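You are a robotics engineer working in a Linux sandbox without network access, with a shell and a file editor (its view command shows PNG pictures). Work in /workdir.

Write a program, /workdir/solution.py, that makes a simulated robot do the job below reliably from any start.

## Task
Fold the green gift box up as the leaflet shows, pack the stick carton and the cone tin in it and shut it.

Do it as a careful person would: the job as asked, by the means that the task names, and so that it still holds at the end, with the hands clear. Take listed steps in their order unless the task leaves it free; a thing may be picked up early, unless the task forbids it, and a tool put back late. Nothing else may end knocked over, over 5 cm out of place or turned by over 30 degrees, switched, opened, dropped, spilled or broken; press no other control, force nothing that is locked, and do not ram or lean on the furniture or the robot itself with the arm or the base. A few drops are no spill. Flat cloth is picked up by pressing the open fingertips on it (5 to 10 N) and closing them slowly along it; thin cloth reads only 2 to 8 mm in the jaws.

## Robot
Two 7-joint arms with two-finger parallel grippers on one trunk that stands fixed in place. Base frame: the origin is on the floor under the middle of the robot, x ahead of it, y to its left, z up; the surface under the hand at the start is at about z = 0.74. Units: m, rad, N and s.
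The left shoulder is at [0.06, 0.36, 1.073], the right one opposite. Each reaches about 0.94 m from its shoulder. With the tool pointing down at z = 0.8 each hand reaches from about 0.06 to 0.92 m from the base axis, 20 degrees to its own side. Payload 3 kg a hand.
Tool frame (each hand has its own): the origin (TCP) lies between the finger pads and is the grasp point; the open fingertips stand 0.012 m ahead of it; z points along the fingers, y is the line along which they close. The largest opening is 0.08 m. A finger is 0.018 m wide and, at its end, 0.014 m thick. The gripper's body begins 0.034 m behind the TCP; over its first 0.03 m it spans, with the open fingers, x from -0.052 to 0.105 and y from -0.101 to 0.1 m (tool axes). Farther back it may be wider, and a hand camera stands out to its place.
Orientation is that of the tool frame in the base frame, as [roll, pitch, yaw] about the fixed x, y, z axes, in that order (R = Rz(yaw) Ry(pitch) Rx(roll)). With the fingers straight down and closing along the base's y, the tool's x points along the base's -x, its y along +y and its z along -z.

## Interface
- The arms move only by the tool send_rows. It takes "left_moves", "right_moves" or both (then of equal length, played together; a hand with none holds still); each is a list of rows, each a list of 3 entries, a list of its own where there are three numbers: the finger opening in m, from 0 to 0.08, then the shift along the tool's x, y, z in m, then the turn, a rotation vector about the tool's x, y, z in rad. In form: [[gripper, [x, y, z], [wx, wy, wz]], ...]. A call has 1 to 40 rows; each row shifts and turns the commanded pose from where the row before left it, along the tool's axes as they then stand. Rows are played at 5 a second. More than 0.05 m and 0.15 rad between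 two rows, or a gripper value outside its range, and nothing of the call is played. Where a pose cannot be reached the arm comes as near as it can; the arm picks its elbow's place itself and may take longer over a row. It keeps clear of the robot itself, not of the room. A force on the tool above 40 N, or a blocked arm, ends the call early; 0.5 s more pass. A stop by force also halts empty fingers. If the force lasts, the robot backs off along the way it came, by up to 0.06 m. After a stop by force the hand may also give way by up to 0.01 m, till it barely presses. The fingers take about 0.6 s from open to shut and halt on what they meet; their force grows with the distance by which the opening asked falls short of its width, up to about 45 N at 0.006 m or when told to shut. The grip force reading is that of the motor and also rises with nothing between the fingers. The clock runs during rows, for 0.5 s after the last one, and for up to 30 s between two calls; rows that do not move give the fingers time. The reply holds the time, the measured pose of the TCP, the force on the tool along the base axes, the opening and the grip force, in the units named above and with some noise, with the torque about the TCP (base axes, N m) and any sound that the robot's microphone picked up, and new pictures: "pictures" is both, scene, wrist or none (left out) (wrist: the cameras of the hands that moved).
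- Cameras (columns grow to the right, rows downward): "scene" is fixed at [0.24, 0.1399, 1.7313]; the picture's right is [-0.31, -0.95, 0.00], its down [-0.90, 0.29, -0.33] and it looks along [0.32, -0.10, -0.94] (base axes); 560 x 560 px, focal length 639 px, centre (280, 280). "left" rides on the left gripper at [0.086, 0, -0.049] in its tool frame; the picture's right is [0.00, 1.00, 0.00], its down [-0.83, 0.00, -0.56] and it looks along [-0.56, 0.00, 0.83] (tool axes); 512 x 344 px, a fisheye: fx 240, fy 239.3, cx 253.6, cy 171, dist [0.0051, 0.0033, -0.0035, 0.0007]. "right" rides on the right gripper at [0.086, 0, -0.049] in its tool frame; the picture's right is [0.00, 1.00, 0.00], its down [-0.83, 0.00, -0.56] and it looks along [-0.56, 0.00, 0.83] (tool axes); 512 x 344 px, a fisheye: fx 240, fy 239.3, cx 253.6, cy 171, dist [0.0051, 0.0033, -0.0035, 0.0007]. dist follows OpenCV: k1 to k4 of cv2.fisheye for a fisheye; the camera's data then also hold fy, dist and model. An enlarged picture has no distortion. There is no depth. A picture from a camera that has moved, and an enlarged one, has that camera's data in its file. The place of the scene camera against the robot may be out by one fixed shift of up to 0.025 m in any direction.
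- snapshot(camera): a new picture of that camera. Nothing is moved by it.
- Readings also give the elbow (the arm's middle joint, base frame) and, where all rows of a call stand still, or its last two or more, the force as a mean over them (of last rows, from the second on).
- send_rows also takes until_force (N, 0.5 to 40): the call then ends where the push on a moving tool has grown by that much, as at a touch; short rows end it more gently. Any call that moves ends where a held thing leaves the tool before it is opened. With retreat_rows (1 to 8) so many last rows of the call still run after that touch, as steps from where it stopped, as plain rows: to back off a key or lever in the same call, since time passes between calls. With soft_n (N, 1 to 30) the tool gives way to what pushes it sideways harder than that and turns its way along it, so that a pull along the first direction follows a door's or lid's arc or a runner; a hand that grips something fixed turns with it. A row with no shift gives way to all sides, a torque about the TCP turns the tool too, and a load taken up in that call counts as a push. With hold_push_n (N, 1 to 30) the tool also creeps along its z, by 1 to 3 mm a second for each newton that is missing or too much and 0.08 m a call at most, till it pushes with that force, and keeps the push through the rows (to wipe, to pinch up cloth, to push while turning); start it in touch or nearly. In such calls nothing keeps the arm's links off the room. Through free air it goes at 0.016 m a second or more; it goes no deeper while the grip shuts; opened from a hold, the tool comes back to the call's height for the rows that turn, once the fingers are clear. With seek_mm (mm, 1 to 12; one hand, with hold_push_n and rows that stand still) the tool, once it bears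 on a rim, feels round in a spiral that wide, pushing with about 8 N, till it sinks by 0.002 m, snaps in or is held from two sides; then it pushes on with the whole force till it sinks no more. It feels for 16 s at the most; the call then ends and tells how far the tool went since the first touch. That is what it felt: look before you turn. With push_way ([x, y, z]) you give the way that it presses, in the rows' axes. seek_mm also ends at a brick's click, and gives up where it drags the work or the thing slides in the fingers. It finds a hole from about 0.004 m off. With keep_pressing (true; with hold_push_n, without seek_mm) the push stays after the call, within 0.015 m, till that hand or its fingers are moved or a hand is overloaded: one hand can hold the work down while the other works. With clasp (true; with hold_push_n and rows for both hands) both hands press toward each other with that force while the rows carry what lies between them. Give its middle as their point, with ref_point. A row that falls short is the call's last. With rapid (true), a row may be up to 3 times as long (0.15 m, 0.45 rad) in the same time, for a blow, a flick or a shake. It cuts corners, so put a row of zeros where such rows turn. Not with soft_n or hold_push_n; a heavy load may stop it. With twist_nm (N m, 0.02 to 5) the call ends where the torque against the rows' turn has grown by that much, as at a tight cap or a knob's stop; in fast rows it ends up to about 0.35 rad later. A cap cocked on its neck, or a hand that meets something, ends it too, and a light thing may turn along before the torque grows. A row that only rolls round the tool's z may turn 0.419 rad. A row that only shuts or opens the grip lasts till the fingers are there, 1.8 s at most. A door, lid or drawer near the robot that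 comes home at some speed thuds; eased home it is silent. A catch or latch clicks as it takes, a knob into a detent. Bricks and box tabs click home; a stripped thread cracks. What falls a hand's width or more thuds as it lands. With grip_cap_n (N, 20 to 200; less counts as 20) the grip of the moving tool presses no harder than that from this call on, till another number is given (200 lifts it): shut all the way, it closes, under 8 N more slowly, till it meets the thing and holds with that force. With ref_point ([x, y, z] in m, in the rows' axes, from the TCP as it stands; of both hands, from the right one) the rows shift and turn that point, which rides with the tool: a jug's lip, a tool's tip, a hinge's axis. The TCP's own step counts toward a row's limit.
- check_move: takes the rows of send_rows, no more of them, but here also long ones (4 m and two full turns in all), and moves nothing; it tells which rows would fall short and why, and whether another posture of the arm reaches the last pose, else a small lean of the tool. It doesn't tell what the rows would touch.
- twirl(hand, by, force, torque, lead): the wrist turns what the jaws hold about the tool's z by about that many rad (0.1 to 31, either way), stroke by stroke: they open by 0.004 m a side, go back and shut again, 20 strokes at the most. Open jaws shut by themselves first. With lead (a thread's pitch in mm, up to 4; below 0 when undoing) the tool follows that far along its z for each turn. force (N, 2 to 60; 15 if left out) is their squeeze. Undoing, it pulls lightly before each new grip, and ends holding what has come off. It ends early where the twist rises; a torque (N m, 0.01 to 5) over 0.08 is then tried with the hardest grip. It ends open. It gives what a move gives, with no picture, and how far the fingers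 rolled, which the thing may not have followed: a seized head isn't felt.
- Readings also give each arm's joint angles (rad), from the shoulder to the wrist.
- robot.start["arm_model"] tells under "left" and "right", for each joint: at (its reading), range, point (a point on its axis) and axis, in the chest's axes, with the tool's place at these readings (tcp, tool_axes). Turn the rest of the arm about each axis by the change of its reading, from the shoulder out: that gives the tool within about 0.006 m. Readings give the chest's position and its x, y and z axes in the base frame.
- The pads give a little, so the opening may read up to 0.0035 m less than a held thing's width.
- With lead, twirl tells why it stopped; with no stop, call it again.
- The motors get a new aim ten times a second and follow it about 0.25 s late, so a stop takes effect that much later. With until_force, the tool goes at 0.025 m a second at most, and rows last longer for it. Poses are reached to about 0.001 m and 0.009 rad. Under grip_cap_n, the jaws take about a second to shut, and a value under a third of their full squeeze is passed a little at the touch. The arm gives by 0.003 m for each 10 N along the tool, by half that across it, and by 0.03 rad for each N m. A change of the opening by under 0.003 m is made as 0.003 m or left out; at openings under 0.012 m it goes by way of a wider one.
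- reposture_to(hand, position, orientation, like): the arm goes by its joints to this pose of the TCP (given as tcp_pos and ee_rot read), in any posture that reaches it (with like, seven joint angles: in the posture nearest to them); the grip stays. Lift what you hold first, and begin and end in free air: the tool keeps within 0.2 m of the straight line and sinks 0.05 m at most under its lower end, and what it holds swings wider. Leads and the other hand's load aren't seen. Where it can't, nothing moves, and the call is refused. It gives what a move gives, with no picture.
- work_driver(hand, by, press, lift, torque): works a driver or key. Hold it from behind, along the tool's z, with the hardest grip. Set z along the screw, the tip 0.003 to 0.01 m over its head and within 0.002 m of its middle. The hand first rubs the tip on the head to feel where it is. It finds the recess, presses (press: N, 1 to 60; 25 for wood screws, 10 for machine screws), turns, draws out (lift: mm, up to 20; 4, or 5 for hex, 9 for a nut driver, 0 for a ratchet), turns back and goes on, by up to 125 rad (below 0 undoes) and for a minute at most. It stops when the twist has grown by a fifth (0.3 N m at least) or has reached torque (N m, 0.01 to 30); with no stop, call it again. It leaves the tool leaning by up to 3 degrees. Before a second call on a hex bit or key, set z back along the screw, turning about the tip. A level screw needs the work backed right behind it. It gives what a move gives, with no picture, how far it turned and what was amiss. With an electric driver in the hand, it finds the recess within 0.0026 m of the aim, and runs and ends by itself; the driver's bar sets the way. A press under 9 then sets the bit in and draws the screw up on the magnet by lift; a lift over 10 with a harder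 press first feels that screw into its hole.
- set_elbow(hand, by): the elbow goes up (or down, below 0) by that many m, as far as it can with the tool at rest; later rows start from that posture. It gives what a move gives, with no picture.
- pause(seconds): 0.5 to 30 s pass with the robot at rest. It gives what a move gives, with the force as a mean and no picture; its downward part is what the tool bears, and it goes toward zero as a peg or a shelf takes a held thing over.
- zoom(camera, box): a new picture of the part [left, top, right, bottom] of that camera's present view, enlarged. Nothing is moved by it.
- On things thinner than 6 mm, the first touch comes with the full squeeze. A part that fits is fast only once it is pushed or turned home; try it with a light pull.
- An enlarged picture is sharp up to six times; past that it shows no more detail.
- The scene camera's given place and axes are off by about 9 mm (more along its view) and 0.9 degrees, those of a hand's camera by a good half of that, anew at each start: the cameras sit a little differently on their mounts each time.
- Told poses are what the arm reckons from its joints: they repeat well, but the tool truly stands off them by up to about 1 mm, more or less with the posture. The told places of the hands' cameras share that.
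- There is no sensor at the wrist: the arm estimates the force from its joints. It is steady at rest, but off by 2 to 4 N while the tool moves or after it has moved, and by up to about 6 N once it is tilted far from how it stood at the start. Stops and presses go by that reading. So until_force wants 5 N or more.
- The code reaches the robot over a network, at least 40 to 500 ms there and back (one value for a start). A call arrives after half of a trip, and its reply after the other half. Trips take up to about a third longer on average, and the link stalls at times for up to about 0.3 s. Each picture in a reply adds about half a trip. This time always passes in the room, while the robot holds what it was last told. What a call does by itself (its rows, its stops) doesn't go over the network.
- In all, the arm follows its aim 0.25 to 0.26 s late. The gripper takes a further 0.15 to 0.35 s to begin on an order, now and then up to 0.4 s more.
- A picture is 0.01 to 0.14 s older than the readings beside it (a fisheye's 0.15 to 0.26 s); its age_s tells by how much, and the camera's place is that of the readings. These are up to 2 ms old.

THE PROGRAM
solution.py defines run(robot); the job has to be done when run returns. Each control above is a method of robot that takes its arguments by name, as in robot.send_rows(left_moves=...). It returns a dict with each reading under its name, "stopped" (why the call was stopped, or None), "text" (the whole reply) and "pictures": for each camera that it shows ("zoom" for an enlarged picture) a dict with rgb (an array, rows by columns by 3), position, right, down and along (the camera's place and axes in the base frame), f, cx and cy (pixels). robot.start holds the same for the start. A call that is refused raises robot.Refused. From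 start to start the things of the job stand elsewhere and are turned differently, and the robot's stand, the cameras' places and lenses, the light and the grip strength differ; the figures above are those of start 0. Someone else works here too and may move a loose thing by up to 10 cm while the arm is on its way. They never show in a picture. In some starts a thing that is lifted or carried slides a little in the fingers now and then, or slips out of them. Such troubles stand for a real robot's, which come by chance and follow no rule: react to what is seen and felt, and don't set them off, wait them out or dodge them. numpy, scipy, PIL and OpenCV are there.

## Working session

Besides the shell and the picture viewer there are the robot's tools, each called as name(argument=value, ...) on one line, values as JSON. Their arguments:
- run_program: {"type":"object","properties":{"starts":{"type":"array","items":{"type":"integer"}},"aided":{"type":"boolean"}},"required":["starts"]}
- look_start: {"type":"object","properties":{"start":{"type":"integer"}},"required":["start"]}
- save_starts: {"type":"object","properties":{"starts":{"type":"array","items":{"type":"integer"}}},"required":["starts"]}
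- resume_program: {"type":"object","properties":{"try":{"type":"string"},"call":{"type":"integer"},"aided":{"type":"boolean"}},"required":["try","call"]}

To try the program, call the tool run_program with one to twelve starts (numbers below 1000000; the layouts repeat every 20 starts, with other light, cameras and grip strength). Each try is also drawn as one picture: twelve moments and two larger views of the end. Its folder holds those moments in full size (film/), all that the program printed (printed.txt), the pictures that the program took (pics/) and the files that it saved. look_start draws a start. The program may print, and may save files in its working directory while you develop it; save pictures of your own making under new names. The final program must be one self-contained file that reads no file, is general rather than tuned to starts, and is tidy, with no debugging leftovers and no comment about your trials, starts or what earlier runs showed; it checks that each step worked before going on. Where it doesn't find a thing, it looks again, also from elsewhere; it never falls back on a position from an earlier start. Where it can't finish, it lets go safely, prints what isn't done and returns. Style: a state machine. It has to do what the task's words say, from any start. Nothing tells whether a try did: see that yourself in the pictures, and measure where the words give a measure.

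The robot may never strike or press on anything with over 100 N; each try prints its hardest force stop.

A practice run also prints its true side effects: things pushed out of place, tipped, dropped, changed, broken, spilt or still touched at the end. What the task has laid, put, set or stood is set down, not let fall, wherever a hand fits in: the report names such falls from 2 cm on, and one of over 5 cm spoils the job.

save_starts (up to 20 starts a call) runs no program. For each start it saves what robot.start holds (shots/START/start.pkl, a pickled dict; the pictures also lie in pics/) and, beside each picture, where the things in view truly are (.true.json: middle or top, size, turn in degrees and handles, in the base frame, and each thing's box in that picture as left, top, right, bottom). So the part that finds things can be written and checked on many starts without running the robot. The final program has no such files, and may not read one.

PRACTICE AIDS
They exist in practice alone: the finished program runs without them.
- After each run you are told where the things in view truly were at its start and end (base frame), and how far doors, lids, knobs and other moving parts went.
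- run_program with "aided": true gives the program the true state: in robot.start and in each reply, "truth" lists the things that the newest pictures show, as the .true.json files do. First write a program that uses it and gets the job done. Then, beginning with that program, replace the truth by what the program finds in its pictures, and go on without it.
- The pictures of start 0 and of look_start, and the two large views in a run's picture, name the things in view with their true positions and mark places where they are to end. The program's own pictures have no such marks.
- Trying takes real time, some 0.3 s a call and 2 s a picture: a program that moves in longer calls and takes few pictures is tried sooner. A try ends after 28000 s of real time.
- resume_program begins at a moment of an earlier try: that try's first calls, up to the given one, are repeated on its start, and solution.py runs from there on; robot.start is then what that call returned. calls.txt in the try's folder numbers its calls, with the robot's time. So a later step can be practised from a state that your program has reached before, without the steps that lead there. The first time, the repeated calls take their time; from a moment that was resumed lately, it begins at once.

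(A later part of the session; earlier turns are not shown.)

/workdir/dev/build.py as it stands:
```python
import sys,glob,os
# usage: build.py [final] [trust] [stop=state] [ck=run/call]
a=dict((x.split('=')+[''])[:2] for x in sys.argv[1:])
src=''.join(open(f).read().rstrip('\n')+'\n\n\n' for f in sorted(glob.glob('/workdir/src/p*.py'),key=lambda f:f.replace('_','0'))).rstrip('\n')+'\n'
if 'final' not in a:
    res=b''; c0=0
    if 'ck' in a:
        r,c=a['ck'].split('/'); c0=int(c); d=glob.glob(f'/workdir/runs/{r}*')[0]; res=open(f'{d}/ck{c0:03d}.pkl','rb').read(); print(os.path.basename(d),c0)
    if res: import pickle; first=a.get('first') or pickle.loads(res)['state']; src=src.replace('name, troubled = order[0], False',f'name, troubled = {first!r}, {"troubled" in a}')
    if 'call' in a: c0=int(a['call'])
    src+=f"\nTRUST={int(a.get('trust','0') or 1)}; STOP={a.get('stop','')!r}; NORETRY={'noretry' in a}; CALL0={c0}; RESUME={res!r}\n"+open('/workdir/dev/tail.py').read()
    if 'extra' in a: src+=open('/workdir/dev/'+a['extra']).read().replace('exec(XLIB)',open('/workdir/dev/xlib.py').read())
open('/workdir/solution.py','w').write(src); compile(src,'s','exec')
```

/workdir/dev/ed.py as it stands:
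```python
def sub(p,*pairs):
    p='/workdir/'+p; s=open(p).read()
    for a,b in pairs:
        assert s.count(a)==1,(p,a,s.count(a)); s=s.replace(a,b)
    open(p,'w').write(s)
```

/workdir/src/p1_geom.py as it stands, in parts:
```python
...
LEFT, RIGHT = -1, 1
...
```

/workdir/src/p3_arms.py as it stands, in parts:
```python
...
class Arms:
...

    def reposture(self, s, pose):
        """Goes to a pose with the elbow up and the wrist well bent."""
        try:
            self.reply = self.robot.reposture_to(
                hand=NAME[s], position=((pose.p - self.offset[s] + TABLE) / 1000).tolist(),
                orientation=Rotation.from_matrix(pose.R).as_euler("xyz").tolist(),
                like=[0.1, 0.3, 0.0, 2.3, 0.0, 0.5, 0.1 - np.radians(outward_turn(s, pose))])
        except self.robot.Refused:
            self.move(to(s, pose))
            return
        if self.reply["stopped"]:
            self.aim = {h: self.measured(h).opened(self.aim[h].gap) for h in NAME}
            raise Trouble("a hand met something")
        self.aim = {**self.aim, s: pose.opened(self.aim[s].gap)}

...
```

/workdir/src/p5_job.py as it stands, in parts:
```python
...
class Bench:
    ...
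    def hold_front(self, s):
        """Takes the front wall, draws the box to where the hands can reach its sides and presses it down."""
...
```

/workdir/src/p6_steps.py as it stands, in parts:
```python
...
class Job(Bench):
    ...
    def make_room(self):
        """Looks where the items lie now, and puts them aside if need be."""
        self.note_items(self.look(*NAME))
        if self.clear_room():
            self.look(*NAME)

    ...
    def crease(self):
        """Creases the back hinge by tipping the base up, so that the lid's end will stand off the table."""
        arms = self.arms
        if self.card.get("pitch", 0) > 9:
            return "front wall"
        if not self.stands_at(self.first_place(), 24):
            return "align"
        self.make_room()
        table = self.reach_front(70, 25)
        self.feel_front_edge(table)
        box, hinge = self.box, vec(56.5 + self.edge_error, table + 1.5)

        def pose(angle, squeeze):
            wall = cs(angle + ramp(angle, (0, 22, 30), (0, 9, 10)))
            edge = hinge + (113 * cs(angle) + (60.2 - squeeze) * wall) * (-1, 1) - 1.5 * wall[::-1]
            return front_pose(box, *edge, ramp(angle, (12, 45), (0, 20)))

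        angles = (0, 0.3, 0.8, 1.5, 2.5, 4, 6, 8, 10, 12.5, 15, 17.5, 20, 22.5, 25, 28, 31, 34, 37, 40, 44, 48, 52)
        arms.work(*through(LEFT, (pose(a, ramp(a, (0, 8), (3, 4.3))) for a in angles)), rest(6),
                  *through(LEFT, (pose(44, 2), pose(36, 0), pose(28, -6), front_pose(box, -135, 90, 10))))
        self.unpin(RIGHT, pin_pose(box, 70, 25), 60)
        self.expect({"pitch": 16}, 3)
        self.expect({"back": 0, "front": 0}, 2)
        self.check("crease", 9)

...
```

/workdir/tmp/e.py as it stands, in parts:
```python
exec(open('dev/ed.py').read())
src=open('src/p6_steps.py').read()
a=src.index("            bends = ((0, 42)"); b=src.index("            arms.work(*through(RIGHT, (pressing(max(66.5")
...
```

```bash
cd /workdir && for r in 106_start35 106_start24 106_start32 106_start38; do echo $r; awk '/ hold_front:/{h++} / ears:/{ if (h>3 || (h>2)) print }' runs/$r/moves.txt | tail -n 14 | grep -E "ears:" | sed -E 's/ e\[[^]]*\] F\[[^]]*\] w[0-9.]*//g' | tail -n 6 | cut -c1-170; done; grep -E "^#14[0-9] " runs/106_start35/moves.txt | sed -E 's/ e\[[^]]*\] F\[[^]]*\] w[0-9.]*//g'; grep -n "def ear_pose" -A22 src/p4_poses.py;  grep -n "def front_grip_pose" -A5 src/p4_poses.py
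```

```text
106_start35
#142 348s ears:1515 l [592. 323. 141.] j[ 0.1  0.3 -0.1  2.2  0.5  0.8 -2. ] r [422.  -5.  36.] j[ 0.5  0.5  0.4  2.4  1.   0.  -1.8]
#143 351s ears:1517 l [521. 217.  45.] j[ 0.1  0.5  0.1  2.3  0.9  0.7 -2.4] r [422.  -5.  36.] j[ 0.5  0.5  0.4  2.4  1.   0.  -1.8]
#145 362s ears:1520 l [495. 251. 137.] j[ 0.1  0.1  0.   2.5  0.9  0.8 -1.9] r [422.  -5.  36.] j[ 0.4  0.5  0.4  2.4  1.   0.  -1.8]
#146 366s ears:1517 l [381. 182.  73.] j[-0.4  0.2  1.   2.8  1.  -0.  -0.7] r [422.  -6.  40.] j[ 0.4  0.5  0.4  2.4  1.   0.  -1.8]
#164 402s ears:1517 l [383. 175.  43.] j[-0.3  0.4  0.9  2.8  0.9 -0.2 -0.6] r [422.  -5.  36.] j[ 0.4  0.5  0.4  2.4  1.   0.  -1.8]
#166 412s ears:1520 l [428. 238. 135.] j[-0.7 -0.1  1.   2.8  1.1  0.5 -0.9] r [422.  -5.  36.] j[ 0.4  0.5  0.4  2.4  1.   0.  -1.8]
106_start24
#104 230s ears:1520 l [422. 124.  36.] j[ 0.9  0.4 -0.2  2.5  1.5  0.3 -2.4] r [ 427. -120.  135.] j[-0.4  0.1  1.   2.7  0.8  0.2 -0.4]
#117 254s ears:1515 l [588. 327. 141.] j[ 0.4  0.3 -0.5  2.2  0.7  0.9 -2. ] r [423.  -4.  36.] j[ 0.4  0.5  0.4  2.4  1.   0.  -1.8]
#118 256s ears:1517 l [519. 220.  45.] j[ 0.4  0.5 -0.2  2.3  1.   0.8 -2.5] r [423.  -4.  36.] j[ 0.4  0.5  0.4  2.4  1.   0.  -1.8]
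#120 266s ears:1520 l [492. 254. 137.] j[ 0.4  0.1 -0.3  2.5  1.   0.8 -1.9] r [423.  -4.  36.] j[ 0.4  0.5  0.4  2.4  1.   0.  -1.8]
#121 268s ears:1517 l [384. 183.  43.] j[ 0.7  0.3 -0.   2.7  1.7  0.2 -1.3] r [423.  -4.  36.] j[ 0.5  0.5  0.4  2.4  1.   0.1 -1.8]
#123 279s ears:1520 l [426. 240. 135.] j[ 0.5 -0.1 -0.2  2.8  0.9  0.4 -0.8] r [423.  -4.  36.] j[ 0.5  0.5  0.4  2.4  1.   0.1 -1.8]
106_start32
#101 231s ears:1520 l [422. 124.  36.] j[ 0.7  0.4 -0.   2.5  1.5  0.3 -2.4] r [ 428. -120.  135.] j[-0.1  0.   0.7  2.7  0.9  0.3 -0.5]
#114 252s ears:1515 l [588. 325. 141.] j[ 0.2  0.3 -0.2  2.2  0.6  0.8 -2. ] r [422.  -4.  36.] j[ 0.5  0.5  0.4  2.4  1.   0.1 -1.8]
#115 253s ears:1517 l [518. 219.  45.] j[ 0.3  0.5 -0.1  2.3  1.   0.7 -2.4] r [422.  -4.  36.] j[ 0.5  0.5  0.4  2.4  1.   0.1 -1.8]
#117 264s ears:1520 l [492. 253. 137.] j[ 0.2  0.1 -0.1  2.5  0.9  0.8 -1.9] r [422.  -4.  36.] j[ 0.5  0.5  0.4  2.4  1.   0.1 -1.8]
#118 267s ears:1517 l [383. 182.  43.] j[ 0.4  0.3  0.2  2.7  1.7  0.1 -1.3] r [422.  -4.  36.] j[ 0.5  0.5  0.4  2.4  1.   0.1 -1.8]
#120 278s ears:1520 l [425. 239. 135.] j[ 0.3 -0.1  0.   2.8  0.9  0.4 -0.8] r [422.  -4.  36.] j[ 0.5  0.5  0.4  2.4  1.   0.1 -1.8]
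106_start38
#110 299s ears:1520 l [422. 124.  36.] j[ 0.9  0.4 -0.3  2.5  1.5  0.4 -2.4] r [ 428. -121.  135.] j[-0.2  0.   0.9  2.7  0.9  0.3 -0.5]
#123 326s ears:1515 l [591. 324. 141.] j[ 0.5  0.3 -0.5  2.2  0.7  0.9 -2. ] r [422.  -5.  36.] j[ 0.5  0.5  0.4  2.4  1.   0.1 -1.8]
#124 329s ears:1517 l [521. 218.  45.] j[ 0.4  0.5 -0.3  2.3  1.   0.8 -2.5] r [422.  -5.  36.] j[ 0.5  0.5  0.4  2.4  1.   0.1 -1.8]
#126 340s ears:1520 l [494. 252. 137.] j[ 0.4  0.1 -0.4  2.5  1.   0.9 -1.9] r [422.  -5.  36.] j[ 0.5  0.5  0.4  2.4  1.   0.1 -1.8]
#127 344s ears:1517 l [383. 177.  43.] j[ 0.7  0.3 -0.   2.7  1.7  0.2 -1.3] r [422.  -5.  36.] j[ 0.5  0.5  0.4  2.4  1.   0.1 -1.8]
#129 355s ears:1520 l [427. 239. 135.] j[ 0.5 -0.1 -0.2  2.8  0.9  0.4 -0.7] r [422.  -5.  36.] j[ 0.5  0.5  0.4  2.4  1.   0.1 -1.8]
#140 345s hold_front:1089 l [470. 313. 222.] j[ 0.1 -0.2 -0.1  2.7  0.3  0.7 -1.3] r [422.  -5.  36.] j[ 0.5  0.5  0.4  2.4  1.   0.  -1.8]
#142 348s ears:1515 l [592. 323. 141.] j[ 0.1  0.3 -0.1  2.2  0.5  0.8 -2. ] r [422.  -5.  36.] j[ 0.5  0.5  0.4  2.4  1.   0.  -1.8]
#143 351s ears:1517 l [521. 217.  45.] j[ 0.1  0.5  0.1  2.3  0.9  0.7 -2.4] r [422.  -5.  36.] j[ 0.5  0.5  0.4  2.4  1.   0.  -1.8]
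#145 362s ears:1520 l [495. 251. 137.] j[ 0.1  0.1  0.   2.5  0.9  0.8 -1.9] r [422.  -5.  36.] j[ 0.4  0.5  0.4  2.4  1.   0.  -1.8]
#146 366s ears:1517 l [381. 182.  73.] j[-0.4  0.2  1.   2.8  1.  -0.  -0.7] r [422.  -6.  40.] j[ 0.4  0.5  0.4  2.4  1.   0.  -1.8]
98:def ear_pose(box, s, wall, wall_angle, angle):
99-    u, posture = (1 if wall == "back" else -1), blend(angle, (-28, 0, 65, 132), EAR_POSTURES[wall])
100-    (c, sn), (wall_c, wall_s) = cs(angle), cs(wall_angle)
101-    out, inward = vec(s, 0, 0), vec(0, -u * wall_s, wall_c)
102-    hinge = vec(s * 105, u * (56.5 + posture[3] * wall_c), 0)
103-    return flap_pose(box, s, hinge, c * out + sn * inward, sn * out - c * inward, posture, 80 if u > 0 else 0)
104-
105-
106-def wing_pose(box, s, angle):
107-    c, sn = cs(angle)
108-    posture = blend(angle, (-10, 50, 110, 165), WING_POSTURES)
109-    return flap_pose(box, s, vec(s * 97, 56.5, 0), vec(s * c, -sn, 0), vec(s * sn, c, 0), posture, 0)
110-
111-
112-def side_pose(box, s, x, z, lean, outward=90.0, normal=(1, 0), y=0.0):
113-    """Shut fingers that touch a side flap, whose outer face has this normal, at a point."""
114-    axes, normal = attitude(-90 + s * outward, side=s * lean), vec(s * normal[0], 0, normal[1])
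115-    tips = vec(s * x, y, z) + axes[:, :2] @ ((9, 14) * np.sign(np.round(normal @ axes[:, :2], 6)))
116-    tips[1] = y
117-    return box.tool(tips, axes, 0)
118-
119-
120-def raising_pose(box, s, angle, roll=0.0):
70:def front_grip_pose(box, s, z, gap=None):
71-    return box.hand((s * 60, -56.5 - 0.035 * z, z), -90 + s * 90, 2, s * 20, gap)
72-
73-
74-def tuck_grip_pose(box, s, angle, radius, gap=None, roll=0.0):
75-    """A hand on the upright tuck flap; `roll` tips the box up about its edge on that side."""
```

```bash
cd /workdir && export OMP_NUM_THREADS=1 && python3 - <<'E'
exec(open('/workdir/dev/ed.py').read())
sub('src/p3_arms.py',('''    def reposture(self, s, pose):
        """Goes to a pose with the elbow up and the wrist well bent."""''','''    def reposture(self, s, pose, swing=0.0):
        """Goes to a pose with the wrist well bent and the elbow up, or swung aside by so many radians."""'''),
("like=[0.1, 0.3, 0.0, 2.3,","like=[0.1 - swing, 0.3, swing, 2.3,"))
sub('src/p6_steps.py',('''        self.make_room()
        held = self.hold_front(-s)
''','''        self.make_room()
        if s == LEFT:
            arms.reposture(s, arms.aim[s], -0.55)  # so that its wrist will turn away from the other arm
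        held = self.hold_front(-s)
'''))
E
python3 dev/dry.py v 15 "left ears" | cut -c1-150; python3 dev/build.py trust
```

```text
left ears hold_front r[ 0.4  0.5  0.4  2.4  1.   0.  -1.8] 392
left ears pinch r[ 0.4  0.5  0.4  2.4  1.   0.  -1.8] 415
left ears hold_front r[ 0.4  0.5  0.4  2.4  1.   0.  -1.8] 415
left ears ears l[ 0.6  0.4 -0.7  2.2  0.7  0.9 -2.1] 422
left ears ears l[ 0.6  0.5 -0.4  2.3  1.1  0.9 -2.5] 327
left ears ears l[ 0.7  0.3 -0.5  2.5  1.2  0.8 -2. ] 246
left ears ears l[ 0.6  0.2 -0.6  2.5  1.   0.9 -1.9] 343
left ears ears l[ 0.9  0.3 -0.2  2.7  1.7  0.2 -1.3] 218 l:j4=2.96
left ears ears l[ 0.8  0.3 -0.3  2.6  1.5  0.4 -1.2] 222
left ears ears l[ 0.8 -0.1 -0.5  2.8  0.8  0.3 -0.7] 263
left ears overlook l[ 0.6 -0.3 -0.6  2.7  0.1  0.7 -1.2] 338
left ears release_front r[ 0.4 -0.   0.2  2.7  0.9  0.4 -1.7] 390
left ears overlook r[ 0.2 -0.2  0.1  2.6  0.4  0.7 -1.1] 503
```

run_program(starts=[40,43,47,53,57,59,41,45,48,55,46,56])

```text
start 40: the program ran to its end; ended at 606 s after 259 calls; force stops 0; side effects: stick carton was let fall 3 cm into its place; picture: runs/111_start40/film.png
truly, at the start (base frame, m): green gift box middle [0.414, -0.053, 0.741], turned -83.0 degrees; stick carton middle [0.612, 0.272, 0.749], turned -105.0 degrees; green gift box inside top [0.418, -0.052, 0.743], turned -83.0 degrees; cone tin middle [0.666, -0.22, 0.749], turned -170.0 degrees; green gift box left lid wing middle [0.57, 0.088, 0.741], turned to 0.0 degrees (shut 90.0, open 0.0); green gift box left back ear middle [0.482, 0.087, 0.741], turned to 0.0 degrees (shut 90.0, open 0.0); green gift box left inner wall middle [0.388, 0.152, 0.741], turned to 0.0 degrees (shut 90.0, open 0.0); green gift box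 left wall top middle [0.392, 0.119, 0.741], turned to 0.0 degrees (shut 90.0, open 0.0); green gift box left outer wall middle [0.396, 0.085, 0.741], turned to -0.0 degrees (shut 90.0, open 0.0); green gift box lid middle [0.585, -0.03, 0.741], turned to -0.0 degrees (shut 90.0, open 0.0); green gift box back wall middle [0.501, -0.042, 0.741], turned to -0.0 degrees (shut 90.0, open 0.0); green gift box tuck flap middle [0.666, -0.02, 0.741], turned to -0.0 degrees (shut 90.0, open 0.0); green gift box right inner wall middle [0.441, -0.257, 0.741], turned to 0.0 degrees (shut 90.0, open 0.0); green gift box right wall top middle [0.437, -0.224, 0.741], turned to 0.0 degrees (shut 90.0, open 0.0); green gift box left front ear middle [0.313, 0.065, 0.741], turned to -0.0 degrees (shut 90.0, open 0.0); green gift box right outer wall middle [0.432, -0.191, 0.741], turned to 0.0 degrees (shut 90.0, open 0.0)
truly, at the end (base frame, m): green gift box middle [0.482, 0.059, 0.741], turned -88.0 degrees; green gift box right wall top middle [0.484, -0.046, 0.803], turned to 88.0 degrees (shut 90.0, open 0.0); green gift box left wall top middle [0.479, 0.164, 0.803], turned to 86.5 degrees (shut 90.0, open 0.0); green gift box right outer wall middle [0.485, -0.05, 0.772], turned to 89.5 degrees (shut 90.0, open 0.0); green gift box left outer wall middle [0.479, 0.167, 0.772], turned to 89.6 degrees (shut 90.0, open 0.0); green gift box right lid wing middle [0.485, -0.037, 0.778], turned to 94.3 degrees (shut 90.0, open 0.0); green gift box right inner wall middle [0.484, -0.043, 0.773], turned to 91.3 degrees (shut 90.0, open 0.0); green gift box left inner wall middle [0.479, 0.16, 0.773], turned to 92.8 degrees (shut 90.0, open 0.0); green gift box lid middle [0.482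, 0.059, 0.8], turned to 91.0 degrees (shut 90.0, open 0.0); green gift box tuck flap middle [0.428, 0.057, 0.771], turned to 88.6 degrees (shut 90.0, open 0.0); green gift box front wall middle [0.425, 0.057, 0.772], turned to 89.2 degrees (shut 90.0, open 0.0); green gift box back wall middle [0.537, 0.06, 0.772], turned to 91.2 degrees (shut 90.0, open 0.0); leaflet middle [0.877, -0.085, 0.873], turned -89.0 degrees
truly, parts that move: green gift box left lid wing turns from 90 (shut) to 0 (open) degrees: 0 at the start, 0 to 165.1 on the way, 97.4 at the end; green gift box left back ear turns from 90 (shut) to 0 (open) degrees: 0 at the start, -20.1 to 90 on the way, 89.5 at the end; green gift box left inner wall turns from 90 (shut) to 0 (open) degrees: 0 at the start, 0 to 110.9 on the way, 92.8 at the end; green gift box left wall top turns from 90 (shut) to 0 (open) degrees: 0 at the start, -0.6 to 99 on the way, 86.5 at the end; green gift box left outer wall turns from 90 (shut) to 0 (open) degrees: -0 at the start, -0 to 90.4 on the way, 89.6 at the end; green gift box lid turns from 90 (shut) to 0 (open) degrees: -0 at the start, -0.7 to 91 on the way, 91 at the end; green gift box back wall turns from 90 (shut) to 0 (open) degrees: -0 at the start, -0 to 144.8 on the way, 91.2 at the end; green gift box tuck flap turns from 90 (shut) to 0 (open) degrees: -0 at the start, -1 to 113 on the way, 88.6 at the end

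start 43: the program ran to its end; ended at 561 s after 250 calls; force stops 1, the hardest at 40 N; side effects: stick carton was let fall 3 cm into its place; picture: runs/111_start43/film.png
truly, at the start (base frame, m): green gift box middle [0.414, 0.024, 0.741], turned -93.0 degrees; stick carton middle [0.451, 0.382, 0.749], turned -108.0 degrees; green gift box inside top [0.418, 0.023, 0.743], turned -93.0 degrees; cone tin middle [0.603, -0.231, 0.749], turned 101.0 degrees; green gift box left inner wall middle [0.424, 0.23, 0.741], turned to 0.0 degrees (shut 90.0, open 0.0); green gift box right lid wing middle [0.581, -0.104, 0.741], turned to 0.0 degrees (shut 90.0, open 0.0); green gift box left wall top middle [0.422, 0.196, 0.741], turned to 0.0 degrees (shut 90.0, open 0.0); green gift box left outer wall middle [0.421, 0.163, 0.741], turned to -0.0 degrees (shut 90.0, open 0.0); green gift box left back ear middle [0.506, 0.149, 0.741], turned to 0.0 degrees (shut 90.0, open 0.0); leaflet middle [0.818, -0.014, 0.873], turned -94.0 degrees; green gift box right back ear middle [0.493, -0.11, 0.741], turned to 0.0 degrees (shut 90.0, open 0.0); green gift box left front ear middle [0.335, 0.158, 0.741], turned to -0.0 degrees (shut 90.0, open 0.0); green gift box left lid wing middle [0.593, 0.134, 0.741], turned to 0.0 degrees (shut 90.0, open 0.0); green gift box lid middle [0.586, 0.015, 0.741], turned to -0.0 degrees (shut 90.0, open 0.0); green gift box tuck flap middle [0.668, 0.011, 0.741], turned to -0.0 degrees (shut 90.0, open 0.0); green gift box back wall middle [0.501, 0.019, 0.741], turned to -0.0 degrees (shut 90.0, open 0.0)
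truly, at the end (base frame, m): green gift box right wall top middle [0.485, -0.047, 0.803], turned to 88.8 degrees (shut 90.0, open 0.0); green gift box left wall top middle [0.471, 0.163, 0.803], turned to 87.1 degrees (shut 90.0, open 0.0); green gift box right outer wall middle [0.485, -0.051, 0.772], turned to 89.5 degrees (shut 90.0, open 0.0); green gift box left outer wall middle [0.471, 0.166, 0.772], turned to 89.5 degrees (shut 90.0, open 0.0); green gift box right inner wall middle [0.485, -0.043, 0.773], turned to 90.6 degrees (shut 90.0, open 0.0); green gift box left inner wall middle [0.471, 0.159, 0.773], turned to 92.2 degrees (shut 90.0, open 0.0); green gift box lid middle [0.478, 0.058, 0.8], turned to 91.0 degrees (shut 90.0, open 0.0); green gift box front wall middle [0.421, 0.054, 0.772], turned to 89.1 degrees (shut 90.0, open 0.0); leaflet middle [0.821, -0.014, 0.873], turned -93.0 degrees
truly, parts that move: green gift box left inner wall turns from 90 (shut) to 0 (open) degrees: 0 at the start, 0 to 109 on the way, 92.2 at the end; green gift box right lid wing turns from 90 (shut) to 0 (open) degrees: 0 at the start, 0 to 162.5 on the way, 94.9 at the end; green gift box left wall top turns from 90 (shut) to 0 (open) degrees: 0 at the start, -0.6 to 98.9 on the way, 87.1 at the end; green gift box left outer wall turns from 90 (shut) to 0 (open) degrees: -0 at the start, -0 to 90.4 on the way, 89.5 at the end; green gift box left back ear turns from 90 (shut) to 0 (open) degrees: 0 at the start, -20 to 90 on the way, 89.5 at the end; green gift box right back ear turns from 90 (shut) to 0 (open) degrees: 0 at the start, -20 to 90 on the way, 89.5 at the end; green gift box left front ear turns from 90 (shut) to 0 (open) degrees: -0 at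 the start, -46.9 to 90 on the way, 89.5 at the end; green gift box left lid wing turns from 90 (shut) to 0 (open) degrees: 0 at the start, 0 to 162.6 on the way, 95.2 at the end

start 47: the program ran to its end; ended at 614 s after 261 calls; force stops 0; side effects: none; picture: runs/111_start47/film.png
truly, at the start (base frame, m): green gift box middle [0.546, -0.105, 0.741], turned -77.0 degrees; stick carton middle [0.551, 0.315, 0.749], turned 63.0 degrees; green gift box inside top [0.55, -0.105, 0.743], turned -77.0 degrees; cone tin middle [0.494, -0.349, 0.749], turned 19.0 degrees; green gift box right inner wall middle [0.59, -0.307, 0.741], turned to 0.0 degrees (shut 90.0, open 0.0); green gift box right wall top middle [0.583, -0.274, 0.741], turned to 0.0 degrees (shut 90.0, open 0.0); green gift box right outer wall middle [0.576, -0.241, 0.741], turned to 0.0 degrees (shut 90.0, open 0.0); green gift box right front ear middle [0.49, -0.251, 0.741], turned to -0.0 degrees (shut 90.0, open 0.0); green gift box right back ear middle [0.658, -0.214, 0.741], turned to 0.0 degrees (shut 90.0, open 0.0); green gift box left inner wall middle [0.501, 0.096, 0.741], turned to 0.0 degrees (shut 90.0, open 0.0); green gift box left wall top middle [0.508, 0.063, 0.741], turned to 0.0 degrees (shut 90.0, open 0.0); green gift box left back ear middle [0.601, 0.04, 0.741], turned to 0.0 degrees (shut 90.0, open 0.0); green gift box right lid wing middle [0.741, -0.185, 0.741], turned to 0.0 degrees (shut 90.0, open 0.0); green gift box left outer wall middle [0.516, 0.03, 0.741], turned to -0.0 degrees (shut 90.0, open 0.0); green gift box left lid wing middle [0.689, 0.049, 0.741], turned to 0.0 degrees (shut 90.0, open 0.0); green gift box front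 wall middle [0.461, -0.124, 0.741], turned to 0.0 degrees (shut 90.0, open 0.0)
truly, at the end (base frame, m): green gift box right wall top middle [0.475, -0.045, 0.803], turned to 89.1 degrees (shut 90.0, open 0.0); green gift box left wall top middle [0.475, 0.165, 0.803], turned to 87.1 degrees (shut 90.0, open 0.0); green gift box right outer wall middle [0.475, -0.048, 0.772], turned to 89.5 degrees (shut 90.0, open 0.0); green gift box left outer wall middle [0.475, 0.169, 0.772], turned to 89.5 degrees (shut 90.0, open 0.0); green gift box right inner wall middle [0.475, -0.041, 0.773], turned to 90.3 degrees (shut 90.0, open 0.0); green gift box left inner wall middle [0.475, 0.162, 0.773], turned to 92.2 degrees (shut 90.0, open 0.0); green gift box lid middle [0.475, 0.06, 0.8], turned to 91.2 degrees (shut 90.0, open 0.0); green gift box front wall middle [0.418, 0.06, 0.772], turned to 89.2 degrees (shut 90.0, open 0.0)
truly, parts that move: green gift box right inner wall turns from 90 (shut) to 0 (open) degrees: 0 at the start, 0 to 107.4 on the way, 90.3 at the end; green gift box right wall top turns from 90 (shut) to 0 (open) degrees: 0 at the start, 0 to 99.2 on the way, 89.1 at the end; green gift box right outer wall turns from 90 (shut) to 0 (open) degrees: 0 at the start, 0 to 90.4 on the way, 89.5 at the end; green gift box right front ear turns from 90 (shut) to 0 (open) degrees: -0 at the start, -56.5 to 90 on the way, 89.5 at the end; green gift box right back ear turns from 90 (shut) to 0 (open) degrees: 0 at the start, -20.1 to 90 on the way, 89.5 at the end; green gift box left inner wall turns from 90 (shut) to 0 (open) degrees: 0 at the start, 0 to 109.3 on the way, 92.2 at the end; green gift box left wall top turns from 90 (shut)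 to 0 (open) degrees: 0 at the start, -0.5 to 99 on the way, 87.1 at the end; green gift box left back ear turns from 90 (shut) to 0 (open) degrees: 0 at the start, -20.1 to 90 on the way, 89.5 at the end

start 53: the program ran to its end; ended at 638 s after 272 calls; force stops 0; side effects: stick carton was let fall 3 cm into its place; picture: runs/111_start53/film.png
truly, at the start (base frame, m): green gift box middle [0.492, -0.102, 0.741], turned 146.0 degrees; stick carton middle [0.449, 0.283, 0.749], turned -154.0 degrees; green gift box inside top [0.49, -0.105, 0.743], turned 146.0 degrees; cone tin middle [0.638, -0.348, 0.749], turned -173.0 degrees; green gift box left lid wing middle [0.493, -0.312, 0.741], turned to 0.0 degrees (shut 90.0, open 0.0); green gift box left back ear middle [0.551, -0.246, 0.741], turned to 0.0 degrees (shut 90.0, open 0.0); green gift box front wall middle [0.541, -0.03, 0.741], turned to 0.0 degrees (shut 90.0, open 0.0); green gift box lid middle [0.395, -0.244, 0.741], turned to -0.0 degrees (shut 90.0, open 0.0); green gift box tuck flap middle [0.348, -0.312, 0.741], turned to -0.0 degrees (shut 90.0, open 0.0); green gift box left wall top middle [0.635, -0.2, 0.741], turned to 0.0 degrees (shut 90.0, open 0.0); green gift box left outer wall middle [0.607, -0.181, 0.741], turned to -0.0 degrees (shut 90.0, open 0.0); green gift box left front ear middle [0.648, -0.105, 0.741], turned to -0.0 degrees (shut 90.0, open 0.0); green gift box left inner wall middle [0.662, -0.219, 0.741], turned to 0.0 degrees (shut 90.0, open 0.0); green gift box right front ear middle [0.433, 0.042, 0.741], turned to -0.0 degrees (shut 90.0, open 0.0); green gift box back wall middle [0.443, -0.174, 0.741], turned to -0.0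 degrees (shut 90.0, open 0.0); leaflet middle [0.935, -0.085, 0.873], turned -90.0 degrees
truly, at the end (base frame, m): green gift box right wall top middle [0.481, -0.048, 0.803], turned to 87.8 degrees (shut 90.0, open 0.0); green gift box left wall top middle [0.48, 0.163, 0.803], turned to 89.3 degrees (shut 90.0, open 0.0); green gift box right outer wall middle [0.481, -0.051, 0.772], turned to 89.5 degrees (shut 90.0, open 0.0); green gift box left outer wall middle [0.48, 0.166, 0.772], turned to 89.5 degrees (shut 90.0, open 0.0); green gift box right inner wall middle [0.481, -0.044, 0.773], turned to 91.5 degrees (shut 90.0, open 0.0); green gift box left inner wall middle [0.48, 0.159, 0.773], turned to 90.0 degrees (shut 90.0, open 0.0); green gift box lid middle [0.481, 0.057, 0.8], turned to 91.0 degrees (shut 90.0, open 0.0); green gift box tuck flap middle [0.427, 0.057, 0.771], turned to 88.6 degrees (shut 90.0, open 0.0); green gift box front wall middle [0.424, 0.057, 0.772], turned to 89.2 degrees (shut 90.0, open 0.0); green gift box back wall middle [0.536, 0.058, 0.772], turned to 91.2 degrees (shut 90.0, open 0.0)
truly, parts that move: green gift box left lid wing turns from 90 (shut) to 0 (open) degrees: 0 at the start, 0 to 162.1 on the way, 95.2 at the end; green gift box left back ear turns from 90 (shut) to 0 (open) degrees: 0 at the start, -18.7 to 90 on the way, 89.5 at the end; green gift box front wall turns from 90 (shut) to 0 (open) degrees: 0 at the start, -0.8 to 156.2 on the way, 89.2 at the end; green gift box lid turns from 90 (shut) to 0 (open) degrees: -0 at the start, -0.9 to 91 on the way, 91 at the end; green gift box tuck flap turns from 90 (shut) to 0 (open) degrees: -0 at the start, -0.3 to 116 on the way, 88.6 at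 the end; green gift box left wall top turns from 90 (shut) to 0 (open) degrees: 0 at the start, -0.5 to 99 on the way, 89.3 at the end; green gift box left outer wall turns from 90 (shut) to 0 (open) degrees: -0 at the start, -0 to 90.4 on the way, 89.5 at the end; green gift box left front ear turns from 90 (shut) to 0 (open) degrees: -0 at the start, -63 to 90 on the way, 89.5 at the end

start 57: the program ran to its end; ended at 670 s after 298 calls; force stops 3, the hardest at 40 N; side effects: stick carton was let fall 3 cm into its place; picture: runs/111_start57/film.png
truly, at the start (base frame, m): green gift box middle [0.418, 0.087, 0.741], turned -81.0 degrees; stick carton middle [0.469, 0.408, 0.749], turned 10.0 degrees; green gift box inside top [0.422, 0.088, 0.743], turned -81.0 degrees; cone tin middle [0.505, -0.206, 0.749], turned -129.0 degrees; green gift box left lid wing middle [0.571, 0.232, 0.741], turned to 0.0 degrees (shut 90.0, open 0.0); green gift box left back ear middle [0.483, 0.229, 0.741], turned to 0.0 degrees (shut 90.0, open 0.0); green gift box right wall top middle [0.445, -0.084, 0.741], turned to 0.0 degrees (shut 90.0, open 0.0); green gift box right outer wall middle [0.44, -0.05, 0.741], turned to 0.0 degrees (shut 90.0, open 0.0); green gift box right back ear middle [0.523, -0.028, 0.741], turned to 0.0 degrees (shut 90.0, open 0.0); green gift box right inner wall middle [0.45, -0.117, 0.741], turned to 0.0 degrees (shut 90.0, open 0.0); green gift box left inner wall middle [0.386, 0.291, 0.741], turned to 0.0 degrees (shut 90.0, open 0.0); green gift box left wall top middle [0.391, 0.258, 0.741], turned to 0.0 degrees (shut 90.0, open 0.0); green gift box left outer wall middle [0.397, 0.224, 0.741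], turned to -0.0 degrees (shut 90.0, open 0.0); green gift box right front ear middle [0.354, -0.055, 0.741], turned to -0.0 degrees (shut 90.0, open 0.0); green gift box right lid wing middle [0.608, -0.004, 0.741], turned to 0.0 degrees (shut 90.0, open 0.0); green gift box lid middle [0.589, 0.114, 0.741], turned to -0.0 degrees (shut 90.0, open 0.0)
truly, at the end (base frame, m): green gift box right wall top middle [0.477, -0.048, 0.803], turned to 89.0 degrees (shut 90.0, open 0.0); green gift box left wall top middle [0.472, 0.163, 0.803], turned to 88.5 degrees (shut 90.0, open 0.0); green gift box right outer wall middle [0.477, -0.051, 0.772], turned to 89.5 degrees (shut 90.0, open 0.0); green gift box left outer wall middle [0.472, 0.166, 0.772], turned to 89.5 degrees (shut 90.0, open 0.0); green gift box right lid wing middle [0.477, -0.038, 0.778], turned to 94.4 degrees (shut 90.0, open 0.0); green gift box right inner wall middle [0.476, -0.044, 0.773], turned to 90.3 degrees (shut 90.0, open 0.0); green gift box left inner wall middle [0.472, 0.159, 0.773], turned to 90.8 degrees (shut 90.0, open 0.0); green gift box lid middle [0.474, 0.058, 0.801], turned to 90.6 degrees (shut 90.0, open 0.0); green gift box tuck flap middle [0.42, 0.056, 0.772], turned to 89.0 degrees (shut 90.0, open 0.0); green gift box front wall middle [0.417, 0.056, 0.772], turned to 89.2 degrees (shut 90.0, open 0.0); green gift box back wall middle [0.53, 0.059, 0.772], turned to 91.2 degrees (shut 90.0, open 0.0); leaflet middle [0.81, 0.112, 0.873], turned -88.0 degrees
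truly, parts that move: green gift box left lid wing turns from 90 (shut) to 0 (open) degrees: 0 at the start, 0 to 162.8 on the way, 95.9 at the end; green gift box left back ear turns from 90 (shut) to 0 (open) degrees: 0 at the start, -20.2 to 90 on the way, 89.5 at the end; green gift box right wall top turns from 90 (shut) to 0 (open) degrees: 0 at the start, 0 to 99 on the way, 89 at the end; green gift box right outer wall turns from 90 (shut) to 0 (open) degrees: 0 at the start, 0 to 90.4 on the way, 89.5 at the end; green gift box right back ear turns from 90 (shut) to 0 (open) degrees: 0 at the start, -20.2 to 90 on the way, 89.5 at the end; green gift box right inner wall turns from 90 (shut) to 0 (open) degrees: 0 at the start, 0 to 109.4 on the way, 90.3 at the end; green gift box left inner wall turns from 90 (shut) to 0 (open) degrees: 0 at the start, -0.1 to 108.1 on the way, 90.8 at the end; green gift box left wall top turns from 90 (shut) to 0 (open) degrees: 0 at the start, -0.5 to 98.8 on the way, 88.5 at the end

start 59: the program ran to its end; ended at 638 s after 281 calls; force stops 0; side effects: stick carton was let fall 4 cm into its place; picture: runs/111_start59/film.png
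truly, at the start (base frame, m): green gift box middle [0.4, -0.112, 0.741], turned -92.0 degrees; stick carton middle [0.492, 0.246, 0.749], turned 118.0 degrees; green gift box inside top [0.404, -0.112, 0.743], turned -92.0 degrees; cone tin middle [0.5, -0.445, 0.749], turned -162.0 degrees; green gift box right inner wall middle [0.394, -0.318, 0.741], turned to 0.0 degrees (shut 90.0, open 0.0); green gift box right back ear middle [0.482, -0.244, 0.741], turned to 0.0 degrees (shut 90.0, open 0.0); green gift box right wall top middle [0.395, -0.285, 0.741], turned to 0.0 degrees (shut 90.0, open 0.0); green gift box right outer wall middle [0.396, -0.251, 0.741], turned to -0.0 degrees (shut 90.0, open 0.0); green gift box right lid wing middle [0.57, -0.236, 0.741], turned to 0.0 degrees (shut 90.0, open 0.0); green gift box left lid wing middle [0.576, 0.003, 0.741], turned to 0.0 degrees (shut 90.0, open 0.0); green gift box right front ear middle [0.311, -0.239, 0.741], turned to -0.0 degrees (shut 90.0, open 0.0); green gift box left back ear middle [0.489, 0.016, 0.741], turned to 0.0 degrees (shut 90.0, open 0.0); green gift box back wall middle [0.487, -0.114, 0.741], turned to -0.0 degrees (shut 90.0, open 0.0); green gift box lid middle [0.572, -0.116, 0.741], turned to -0.0 degrees (shut 90.0, open 0.0); green gift box tuck flap middle [0.654, -0.119, 0.741], turned to -0.0 degrees (shut 90.0, open 0.0); green gift box left inner wall middle [0.405, 0.094, 0.741], turned to 0.0 degrees (shut 90.0, open 0.0)
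truly, at the end (base frame, m): green gift box right wall top middle [0.471, -0.047, 0.803], turned to 89.0 degrees (shut 90.0, open 0.0); green gift box left wall top middle [0.465, 0.163, 0.803], turned to 86.8 degrees (shut 90.0, open 0.0); green gift box right outer wall middle [0.471, -0.05, 0.772], turned to 89.5 degrees (shut 90.0, open 0.0); green gift box left outer wall middle [0.465, 0.167, 0.772], turned to 89.6 degrees (shut 90.0, open 0.0); green gift box right lid wing middle [0.471, -0.036, 0.779], turned to 96.1 degrees (shut 90.0, open 0.0); green gift box right inner wall middle [0.471, -0.043, 0.773], turned to 90.3 degrees (shut 90.0, open 0.0); green gift box left inner wall middle [0.465, 0.16, 0.773], turned to 92.5 degrees (shut 90.0, open 0.0); green gift box lid middle [0.468, 0.058, 0.801], turned to 90.3 degrees (shut 90.0, open 0.0); green gift box front wall middle [0.411, 0.057, 0.772], turned to 89.2 degrees (shut 90.0, open 0.0); leaflet middle [0.821, -0.19, 0.873], turned -90.0 degrees; folded orange t-shirt middle [0.469, 0.672, 0.791], turned -90.0 degrees; folded orange t-shirt middle [0.476, 0.672, 0.771], turned -89.0 degrees; folded orange t-shirt middle [0.463, 0.678, 0.75], turned -91.0 degrees
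truly, parts that move: green gift box right inner wall turns from 90 (shut) to 0 (open) degrees: 0 at the start, -0.3 to 103 on the way, 90.3 at the end; green gift box right back ear turns from 90 (shut) to 0 (open) degrees: 0 at the start, -21.2 to 90 on the way, 89.5 at the end; green gift box right wall top turns from 90 (shut) to 0 (open) degrees: 0 at the start, -0.3 to 99.2 on the way, 89 at the end; green gift box right outer wall turns from 90 (shut) to 0 (open) degrees: -0 at the start, -0 to 90.4 on the way, 89.5 at the end; green gift box right lid wing turns from 90 (shut) to 0 (open) degrees: 0 at the start, 0 to 163.4 on the way, 96.1 at the end; green gift box left lid wing turns from 90 (shut) to 0 (open) degrees: 0 at the start, 0 to 161.8 on the way, 95.1 at the end; green gift box right front ear turns from 90 (shut) to 0 (open) degrees: -0 at the start, -63.9 to 90 on the way, 89.5 at the end; green gift box left back ear turns from 90 (shut) to 0 (open) degrees: 0 at the start, -21.2 to 89.8 on the way, 89.5 at the end

start 41: the program ran to its end; ended at 662 s after 301 calls; force stops 1, the hardest at 40 N; side effects: none; picture: runs/111_start41/film.png
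truly, at the start (base frame, m): green gift box middle [0.554, -0.129, 0.741], turned 35.0 degrees; stick carton middle [0.483, 0.324, 0.749], turned 51.0 degrees; green gift box inside top [0.552, -0.126, 0.743], turned 35.0 degrees; cone tin middle [0.446, -0.395, 0.749], turned 155.0 degrees; green gift box left front ear middle [0.496, -0.273, 0.741], turned to -0.0 degrees (shut 90.0, open 0.0); green gift box left inner wall middle [0.385, -0.247, 0.741], turned to 0.0 degrees (shut 90.0, open 0.0); green gift box left wall top middle [0.412, -0.228, 0.741], turned to 0.0 degrees (shut 90.0, open 0.0); green gift box left outer wall middle [0.44, -0.208, 0.741], turned to -0.0 degrees (shut 90.0, open 0.0); green gift box left back ear middle [0.399, -0.133, 0.741], turned to 0.0 degrees (shut 90.0, open 0.0); green gift box front wall middle [0.604, -0.2, 0.741], turned to 0.0 degrees (shut 90.0, open 0.0); green gift box tuck flap middle [0.409, 0.08, 0.741], turned to -0.0 degrees (shut 90.0, open 0.0); green gift box lid middle [0.456, 0.013, 0.741], turned to -0.0 degrees (shut 90.0, open 0.0); green gift box left lid wing middle [0.357, -0.055, 0.741], turned to 0.0 degrees (shut 90.0, open 0.0); green gift box back wall middle [0.504, -0.057, 0.741], turned to -0.0 degrees (shut 90.0, open 0.0); green gift box right lid wing middle [0.554, 0.081, 0.741], turned to 0.0 degrees (shut 90.0, open 0.0); green gift box right back ear middle [0.612, 0.015, 0.741], turned to 0.0 degrees (shut 90.0, open 0.0)
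truly, at the end (base frame, m): green gift box right wall top middle [0.478, -0.047, 0.803], turned to 89.0 degrees (shut 90.0, open 0.0); green gift box left wall top middle [0.476, 0.163, 0.803], turned to 87.1 degrees (shut 90.0, open 0.0); green gift box right outer wall middle [0.478, -0.051, 0.772], turned to 89.5 degrees (shut 90.0, open 0.0); green gift box left outer wall middle [0.475, 0.166, 0.772], turned to 89.6 degrees (shut 90.0, open 0.0); green gift box right lid wing middle [0.478, -0.037, 0.779], turned to 96.5 degrees (shut 90.0, open 0.0); green gift box left lid wing middle [0.476, 0.153, 0.779], turned to 94.3 degrees (shut 90.0, open 0.0); green gift box right inner wall middle [0.478, -0.044, 0.773], turned to 90.4 degrees (shut 90.0, open 0.0); green gift box left inner wall middle [0.476, 0.159, 0.773], turned to 92.2 degrees (shut 90.0, open 0.0); green gift box lid middle [0.477, 0.058, 0.802], turned to 89.6 degrees (shut 90.0, open 0.0); green gift box front wall middle [0.42, 0.057, 0.772], turned to 89.2 degrees (shut 90.0, open 0.0)
truly, parts that move: green gift box left front ear turns from 90 (shut) to 0 (open) degrees: -0 at the start, -60.9 to 90 on the way, 89.5 at the end; green gift box left inner wall turns from 90 (shut) to 0 (open) degrees: 0 at the start, 0 to 110.2 on the way, 92.2 at the end; green gift box left wall top turns from 90 (shut) to 0 (open) degrees: 0 at the start, -0.5 to 98.9 on the way, 87.1 at the end; green gift box left outer wall turns from 90 (shut) to 0 (open) degrees: -0 at the start, -0 to 90.4 on the way, 89.6 at the end; green gift box left back ear turns from 90 (shut) to 0 (open) degrees: 0 at the start, -19.1 to 90 on the way, 89.5 at the end; green gift box front wall turns from 90 (shut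) to 0 (open) degrees: 0 at the start, -0.2 to 155.5 on the way, 89.2 at the end; green gift box tuck flap turns from 90 (shut) to 0 (open) degrees: -0 at the start, -0.3 to 116.6 on the way, 90 at the end; green gift box lid turns from 90 (shut) to 0 (open) degrees: -0 at the start, -0.8 to 89.6 on the way, 89.6 at the end

start 45: the program ran to its end; ended at 582 s after 267 calls; force stops 0; side effects: stick carton was let fall 3 cm into its place; picture: runs/111_start45/film.png
truly, at the start (base frame, m): green gift box middle [0.585, 0.051, 0.741], turned -142.0 degrees; stick carton middle [0.651, 0.311, 0.749], turned 130.0 degrees; green gift box inside top [0.588, 0.048, 0.743], turned -142.0 degrees; cone tin middle [0.581, -0.338, 0.749], turned -66.0 degrees; green gift box left front ear middle [0.636, 0.198, 0.741], turned to -0.0 degrees (shut 90.0, open 0.0); green gift box left outer wall middle [0.696, 0.135, 0.741], turned to -0.0 degrees (shut 90.0, open 0.0); green gift box left wall top middle [0.722, 0.156, 0.741], turned to 0.0 degrees (shut 90.0, open 0.0); green gift box left inner wall middle [0.749, 0.176, 0.741], turned to 0.0 degrees (shut 90.0, open 0.0); green gift box front wall middle [0.532, 0.12, 0.741], turned to 0.0 degrees (shut 90.0, open 0.0); green gift box right lid wing middle [0.596, -0.159, 0.741], turned to 0.0 degrees (shut 90.0, open 0.0); green gift box left back ear middle [0.74, 0.062, 0.741], turned to 0.0 degrees (shut 90.0, open 0.0); green gift box right back ear middle [0.534, -0.096, 0.741], turned to 0.0 degrees (shut 90.0, open 0.0); green gift box right wall top middle [0.448, -0.055, 0.741], turned to 0.0 degrees (shut 90.0, open 0.0); green gift box right outer wall middle [0.475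, -0.034, 0.741], turned to -0.0 degrees (shut 90.0, open 0.0); green gift box right inner wall middle [0.422, -0.075, 0.741], turned to 0.0 degrees (shut 90.0, open 0.0); green gift box back wall middle [0.638, -0.018, 0.741], turned to -0.0 degrees (shut 90.0, open 0.0)
truly, at the end (base frame, m): green gift box middle [0.472, 0.058, 0.741], turned -85.0 degrees; green gift box right wall top middle [0.481, -0.047, 0.803], turned to 89.6 degrees (shut 90.0, open 0.0); green gift box left wall top middle [0.464, 0.163, 0.803], turned to 89.0 degrees (shut 90.0, open 0.0); green gift box right outer wall middle [0.481, -0.05, 0.772], turned to 89.5 degrees (shut 90.0, open 0.0); green gift box left outer wall middle [0.464, 0.166, 0.772], turned to 89.5 degrees (shut 90.0, open 0.0); green gift box right lid wing middle [0.48, -0.036, 0.778], turned to 95.8 degrees (shut 90.0, open 0.0); green gift box right inner wall middle [0.481, -0.043, 0.773], turned to 89.7 degrees (shut 90.0, open 0.0); green gift box left inner wall middle [0.464, 0.159, 0.773], turned to 90.4 degrees (shut 90.0, open 0.0); green gift box left lid wing middle [0.465, 0.152, 0.778], turned to 96.7 degrees (shut 90.0, open 0.0); green gift box lid middle [0.473, 0.058, 0.801], turned to 90.7 degrees (shut 90.0, open 0.0); green gift box tuck flap middle [0.419, 0.054, 0.772], turned to 88.9 degrees (shut 90.0, open 0.0); green gift box front wall middle [0.416, 0.054, 0.772], turned to 89.1 degrees (shut 90.0, open 0.0); green gift box back wall middle [0.528, 0.063, 0.772], turned to 91.2 degrees (shut 90.0, open 0.0)
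truly, parts that move: green gift box left front ear turns from 90 (shut) to 0 (open) degrees: -0 at the start, -58.7 to 90 on the way, 89.5 at the end; green gift box left outer wall turns from 90 (shut) to 0 (open) degrees: -0 at the start, -0 to 90.4 on the way, 89.5 at the end; green gift box left wall top turns from 90 (shut) to 0 (open) degrees: 0 at the start, -0.5 to 99 on the way, 89 at the end; green gift box left inner wall turns from 90 (shut) to 0 (open) degrees: 0 at the start, -0.1 to 108.1 on the way, 90.4 at the end; green gift box front wall turns from 90 (shut) to 0 (open) degrees: 0 at the start, -0.8 to 154.9 on the way, 89.1 at the end; green gift box right lid wing turns from 90 (shut) to 0 (open) degrees: 0 at the start, 0 to 162.9 on the way, 95.8 at the end; green gift box left back ear turns from 90 (shut) to 0 (open) degrees: 0 at the start, -21.4 to 90 on the way, 89.5 at the end; green gift box right back ear turns from 90 (shut) to 0 (open) degrees: 0 at the start, -21.4 to 90 on the way, 89.5 at the end

start 48: the program ran to its end; ended at 657 s after 307 calls; force stops 0; side effects: stick carton was let fall 3 cm into its place; picture: runs/111_start48/film.png
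truly, at the start (base frame, m): green gift box middle [0.482, 0.05, 0.741], turned -115.0 degrees; stick carton middle [0.523, 0.372, 0.749], turned 153.0 degrees; green gift box inside top [0.485, 0.049, 0.743], turned -115.0 degrees; cone tin middle [0.552, -0.259, 0.749], turned 114.0 degrees; green gift box left front ear middle [0.458, 0.204, 0.741], turned to -0.0 degrees (shut 90.0, open 0.0); green gift box left inner wall middle [0.567, 0.238, 0.741], turned to 0.0 degrees (shut 90.0, open 0.0); green gift box left wall top middle [0.554, 0.208, 0.741], turned to 0.0 degrees (shut 90.0, open 0.0); green gift box left outer wall middle [0.539, 0.177, 0.741], turned to -0.0 degrees (shut 90.0, open 0.0); green gift box right lid wing middle [0.59, -0.13, 0.741], turned to 0.0 degrees (shut 90.0, open 0.0); green gift box front wall middle [0.403, 0.086, 0.741], turned to 0.0 degrees (shut 90.0, open 0.0); green gift box left back ear middle [0.614, 0.133, 0.741], turned to 0.0 degrees (shut 90.0, open 0.0); green gift box tuck flap middle [0.713, -0.055, 0.741], turned to -0.0 degrees (shut 90.0, open 0.0); green gift box right back ear middle [0.506, -0.103, 0.741], turned to 0.0 degrees (shut 90.0, open 0.0); green gift box lid middle [0.639, -0.021, 0.741], turned to -0.0 degrees (shut 90.0, open 0.0); green gift box back wall middle [0.561, 0.014, 0.741], turned to -0.0 degrees (shut 90.0, open 0.0); green gift box right outer wall middle [0.424, -0.076, 0.741], turned to 0.0 degrees (shut 90.0, open 0.0)
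truly, at the end (base frame, m): green gift box right wall top middle [0.474, -0.045, 0.803], turned to 88.4 degrees (shut 90.0, open 0.0); green gift box left wall top middle [0.479, 0.165, 0.803], turned to 89.0 degrees (shut 90.0, open 0.0); green gift box right outer wall middle [0.474, -0.049, 0.772], turned to 89.5 degrees (shut 90.0, open 0.0); green gift box left outer wall middle [0.479, 0.168, 0.772], turned to 89.5 degrees (shut 90.0, open 0.0); green gift box right inner wall middle [0.474, -0.042, 0.773], turned to 91.0 degrees (shut 90.0, open 0.0); green gift box right lid wing middle [0.475, -0.035, 0.778], turned to 96.2 degrees (shut 90.0, open 0.0); green gift box left inner wall middle [0.479, 0.161, 0.773], turned to 90.3 degrees (shut 90.0, open 0.0); green gift box lid middle [0.477, 0.06, 0.801], turned to 90.8 degrees (shut 90.0, open 0.0); green gift box front wall middle [0.419, 0.061, 0.772], turned to 89.2 degrees (shut 90.0, open 0.0)
truly, parts that move: green gift box left front ear turns from 90 (shut) to 0 (open) degrees: -0 at the start, -56.2 to 90 on the way, 89.5 at the end; green gift box left inner wall turns from 90 (shut) to 0 (open) degrees: 0 at the start, -0.1 to 108.3 on the way, 90.3 at the end; green gift box left wall top turns from 90 (shut) to 0 (open) degrees: 0 at the start, -0.6 to 99 on the way, 89 at the end; green gift box left outer wall turns from 90 (shut) to 0 (open) degrees: -0 at the start, -0 to 90.4 on the way, 89.5 at the end; green gift box right lid wing turns from 90 (shut) to 0 (open) degrees: 0 at the start, 0 to 166.3 on the way, 96.2 at the end; green gift box front wall turns from 90 (shut) to 0 (open) degrees: 0 at the start, -1.5 to 154.1 on the way, 89.2 at the end; green gift box left back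 ear turns from 90 (shut) to 0 (open) degrees: 0 at the start, -19.6 to 90 on the way, 89.5 at the end; green gift box tuck flap turns from 90 (shut) to 0 (open) degrees: -0 at the start, -0.1 to 118.4 on the way, 88.8 at the end

start 55: the program ran to its end; ended at 606 s after 276 calls; force stops 1, the hardest at 40 N; side effects: stick carton was let fall 3 cm into its place; picture: runs/111_start55/film.png
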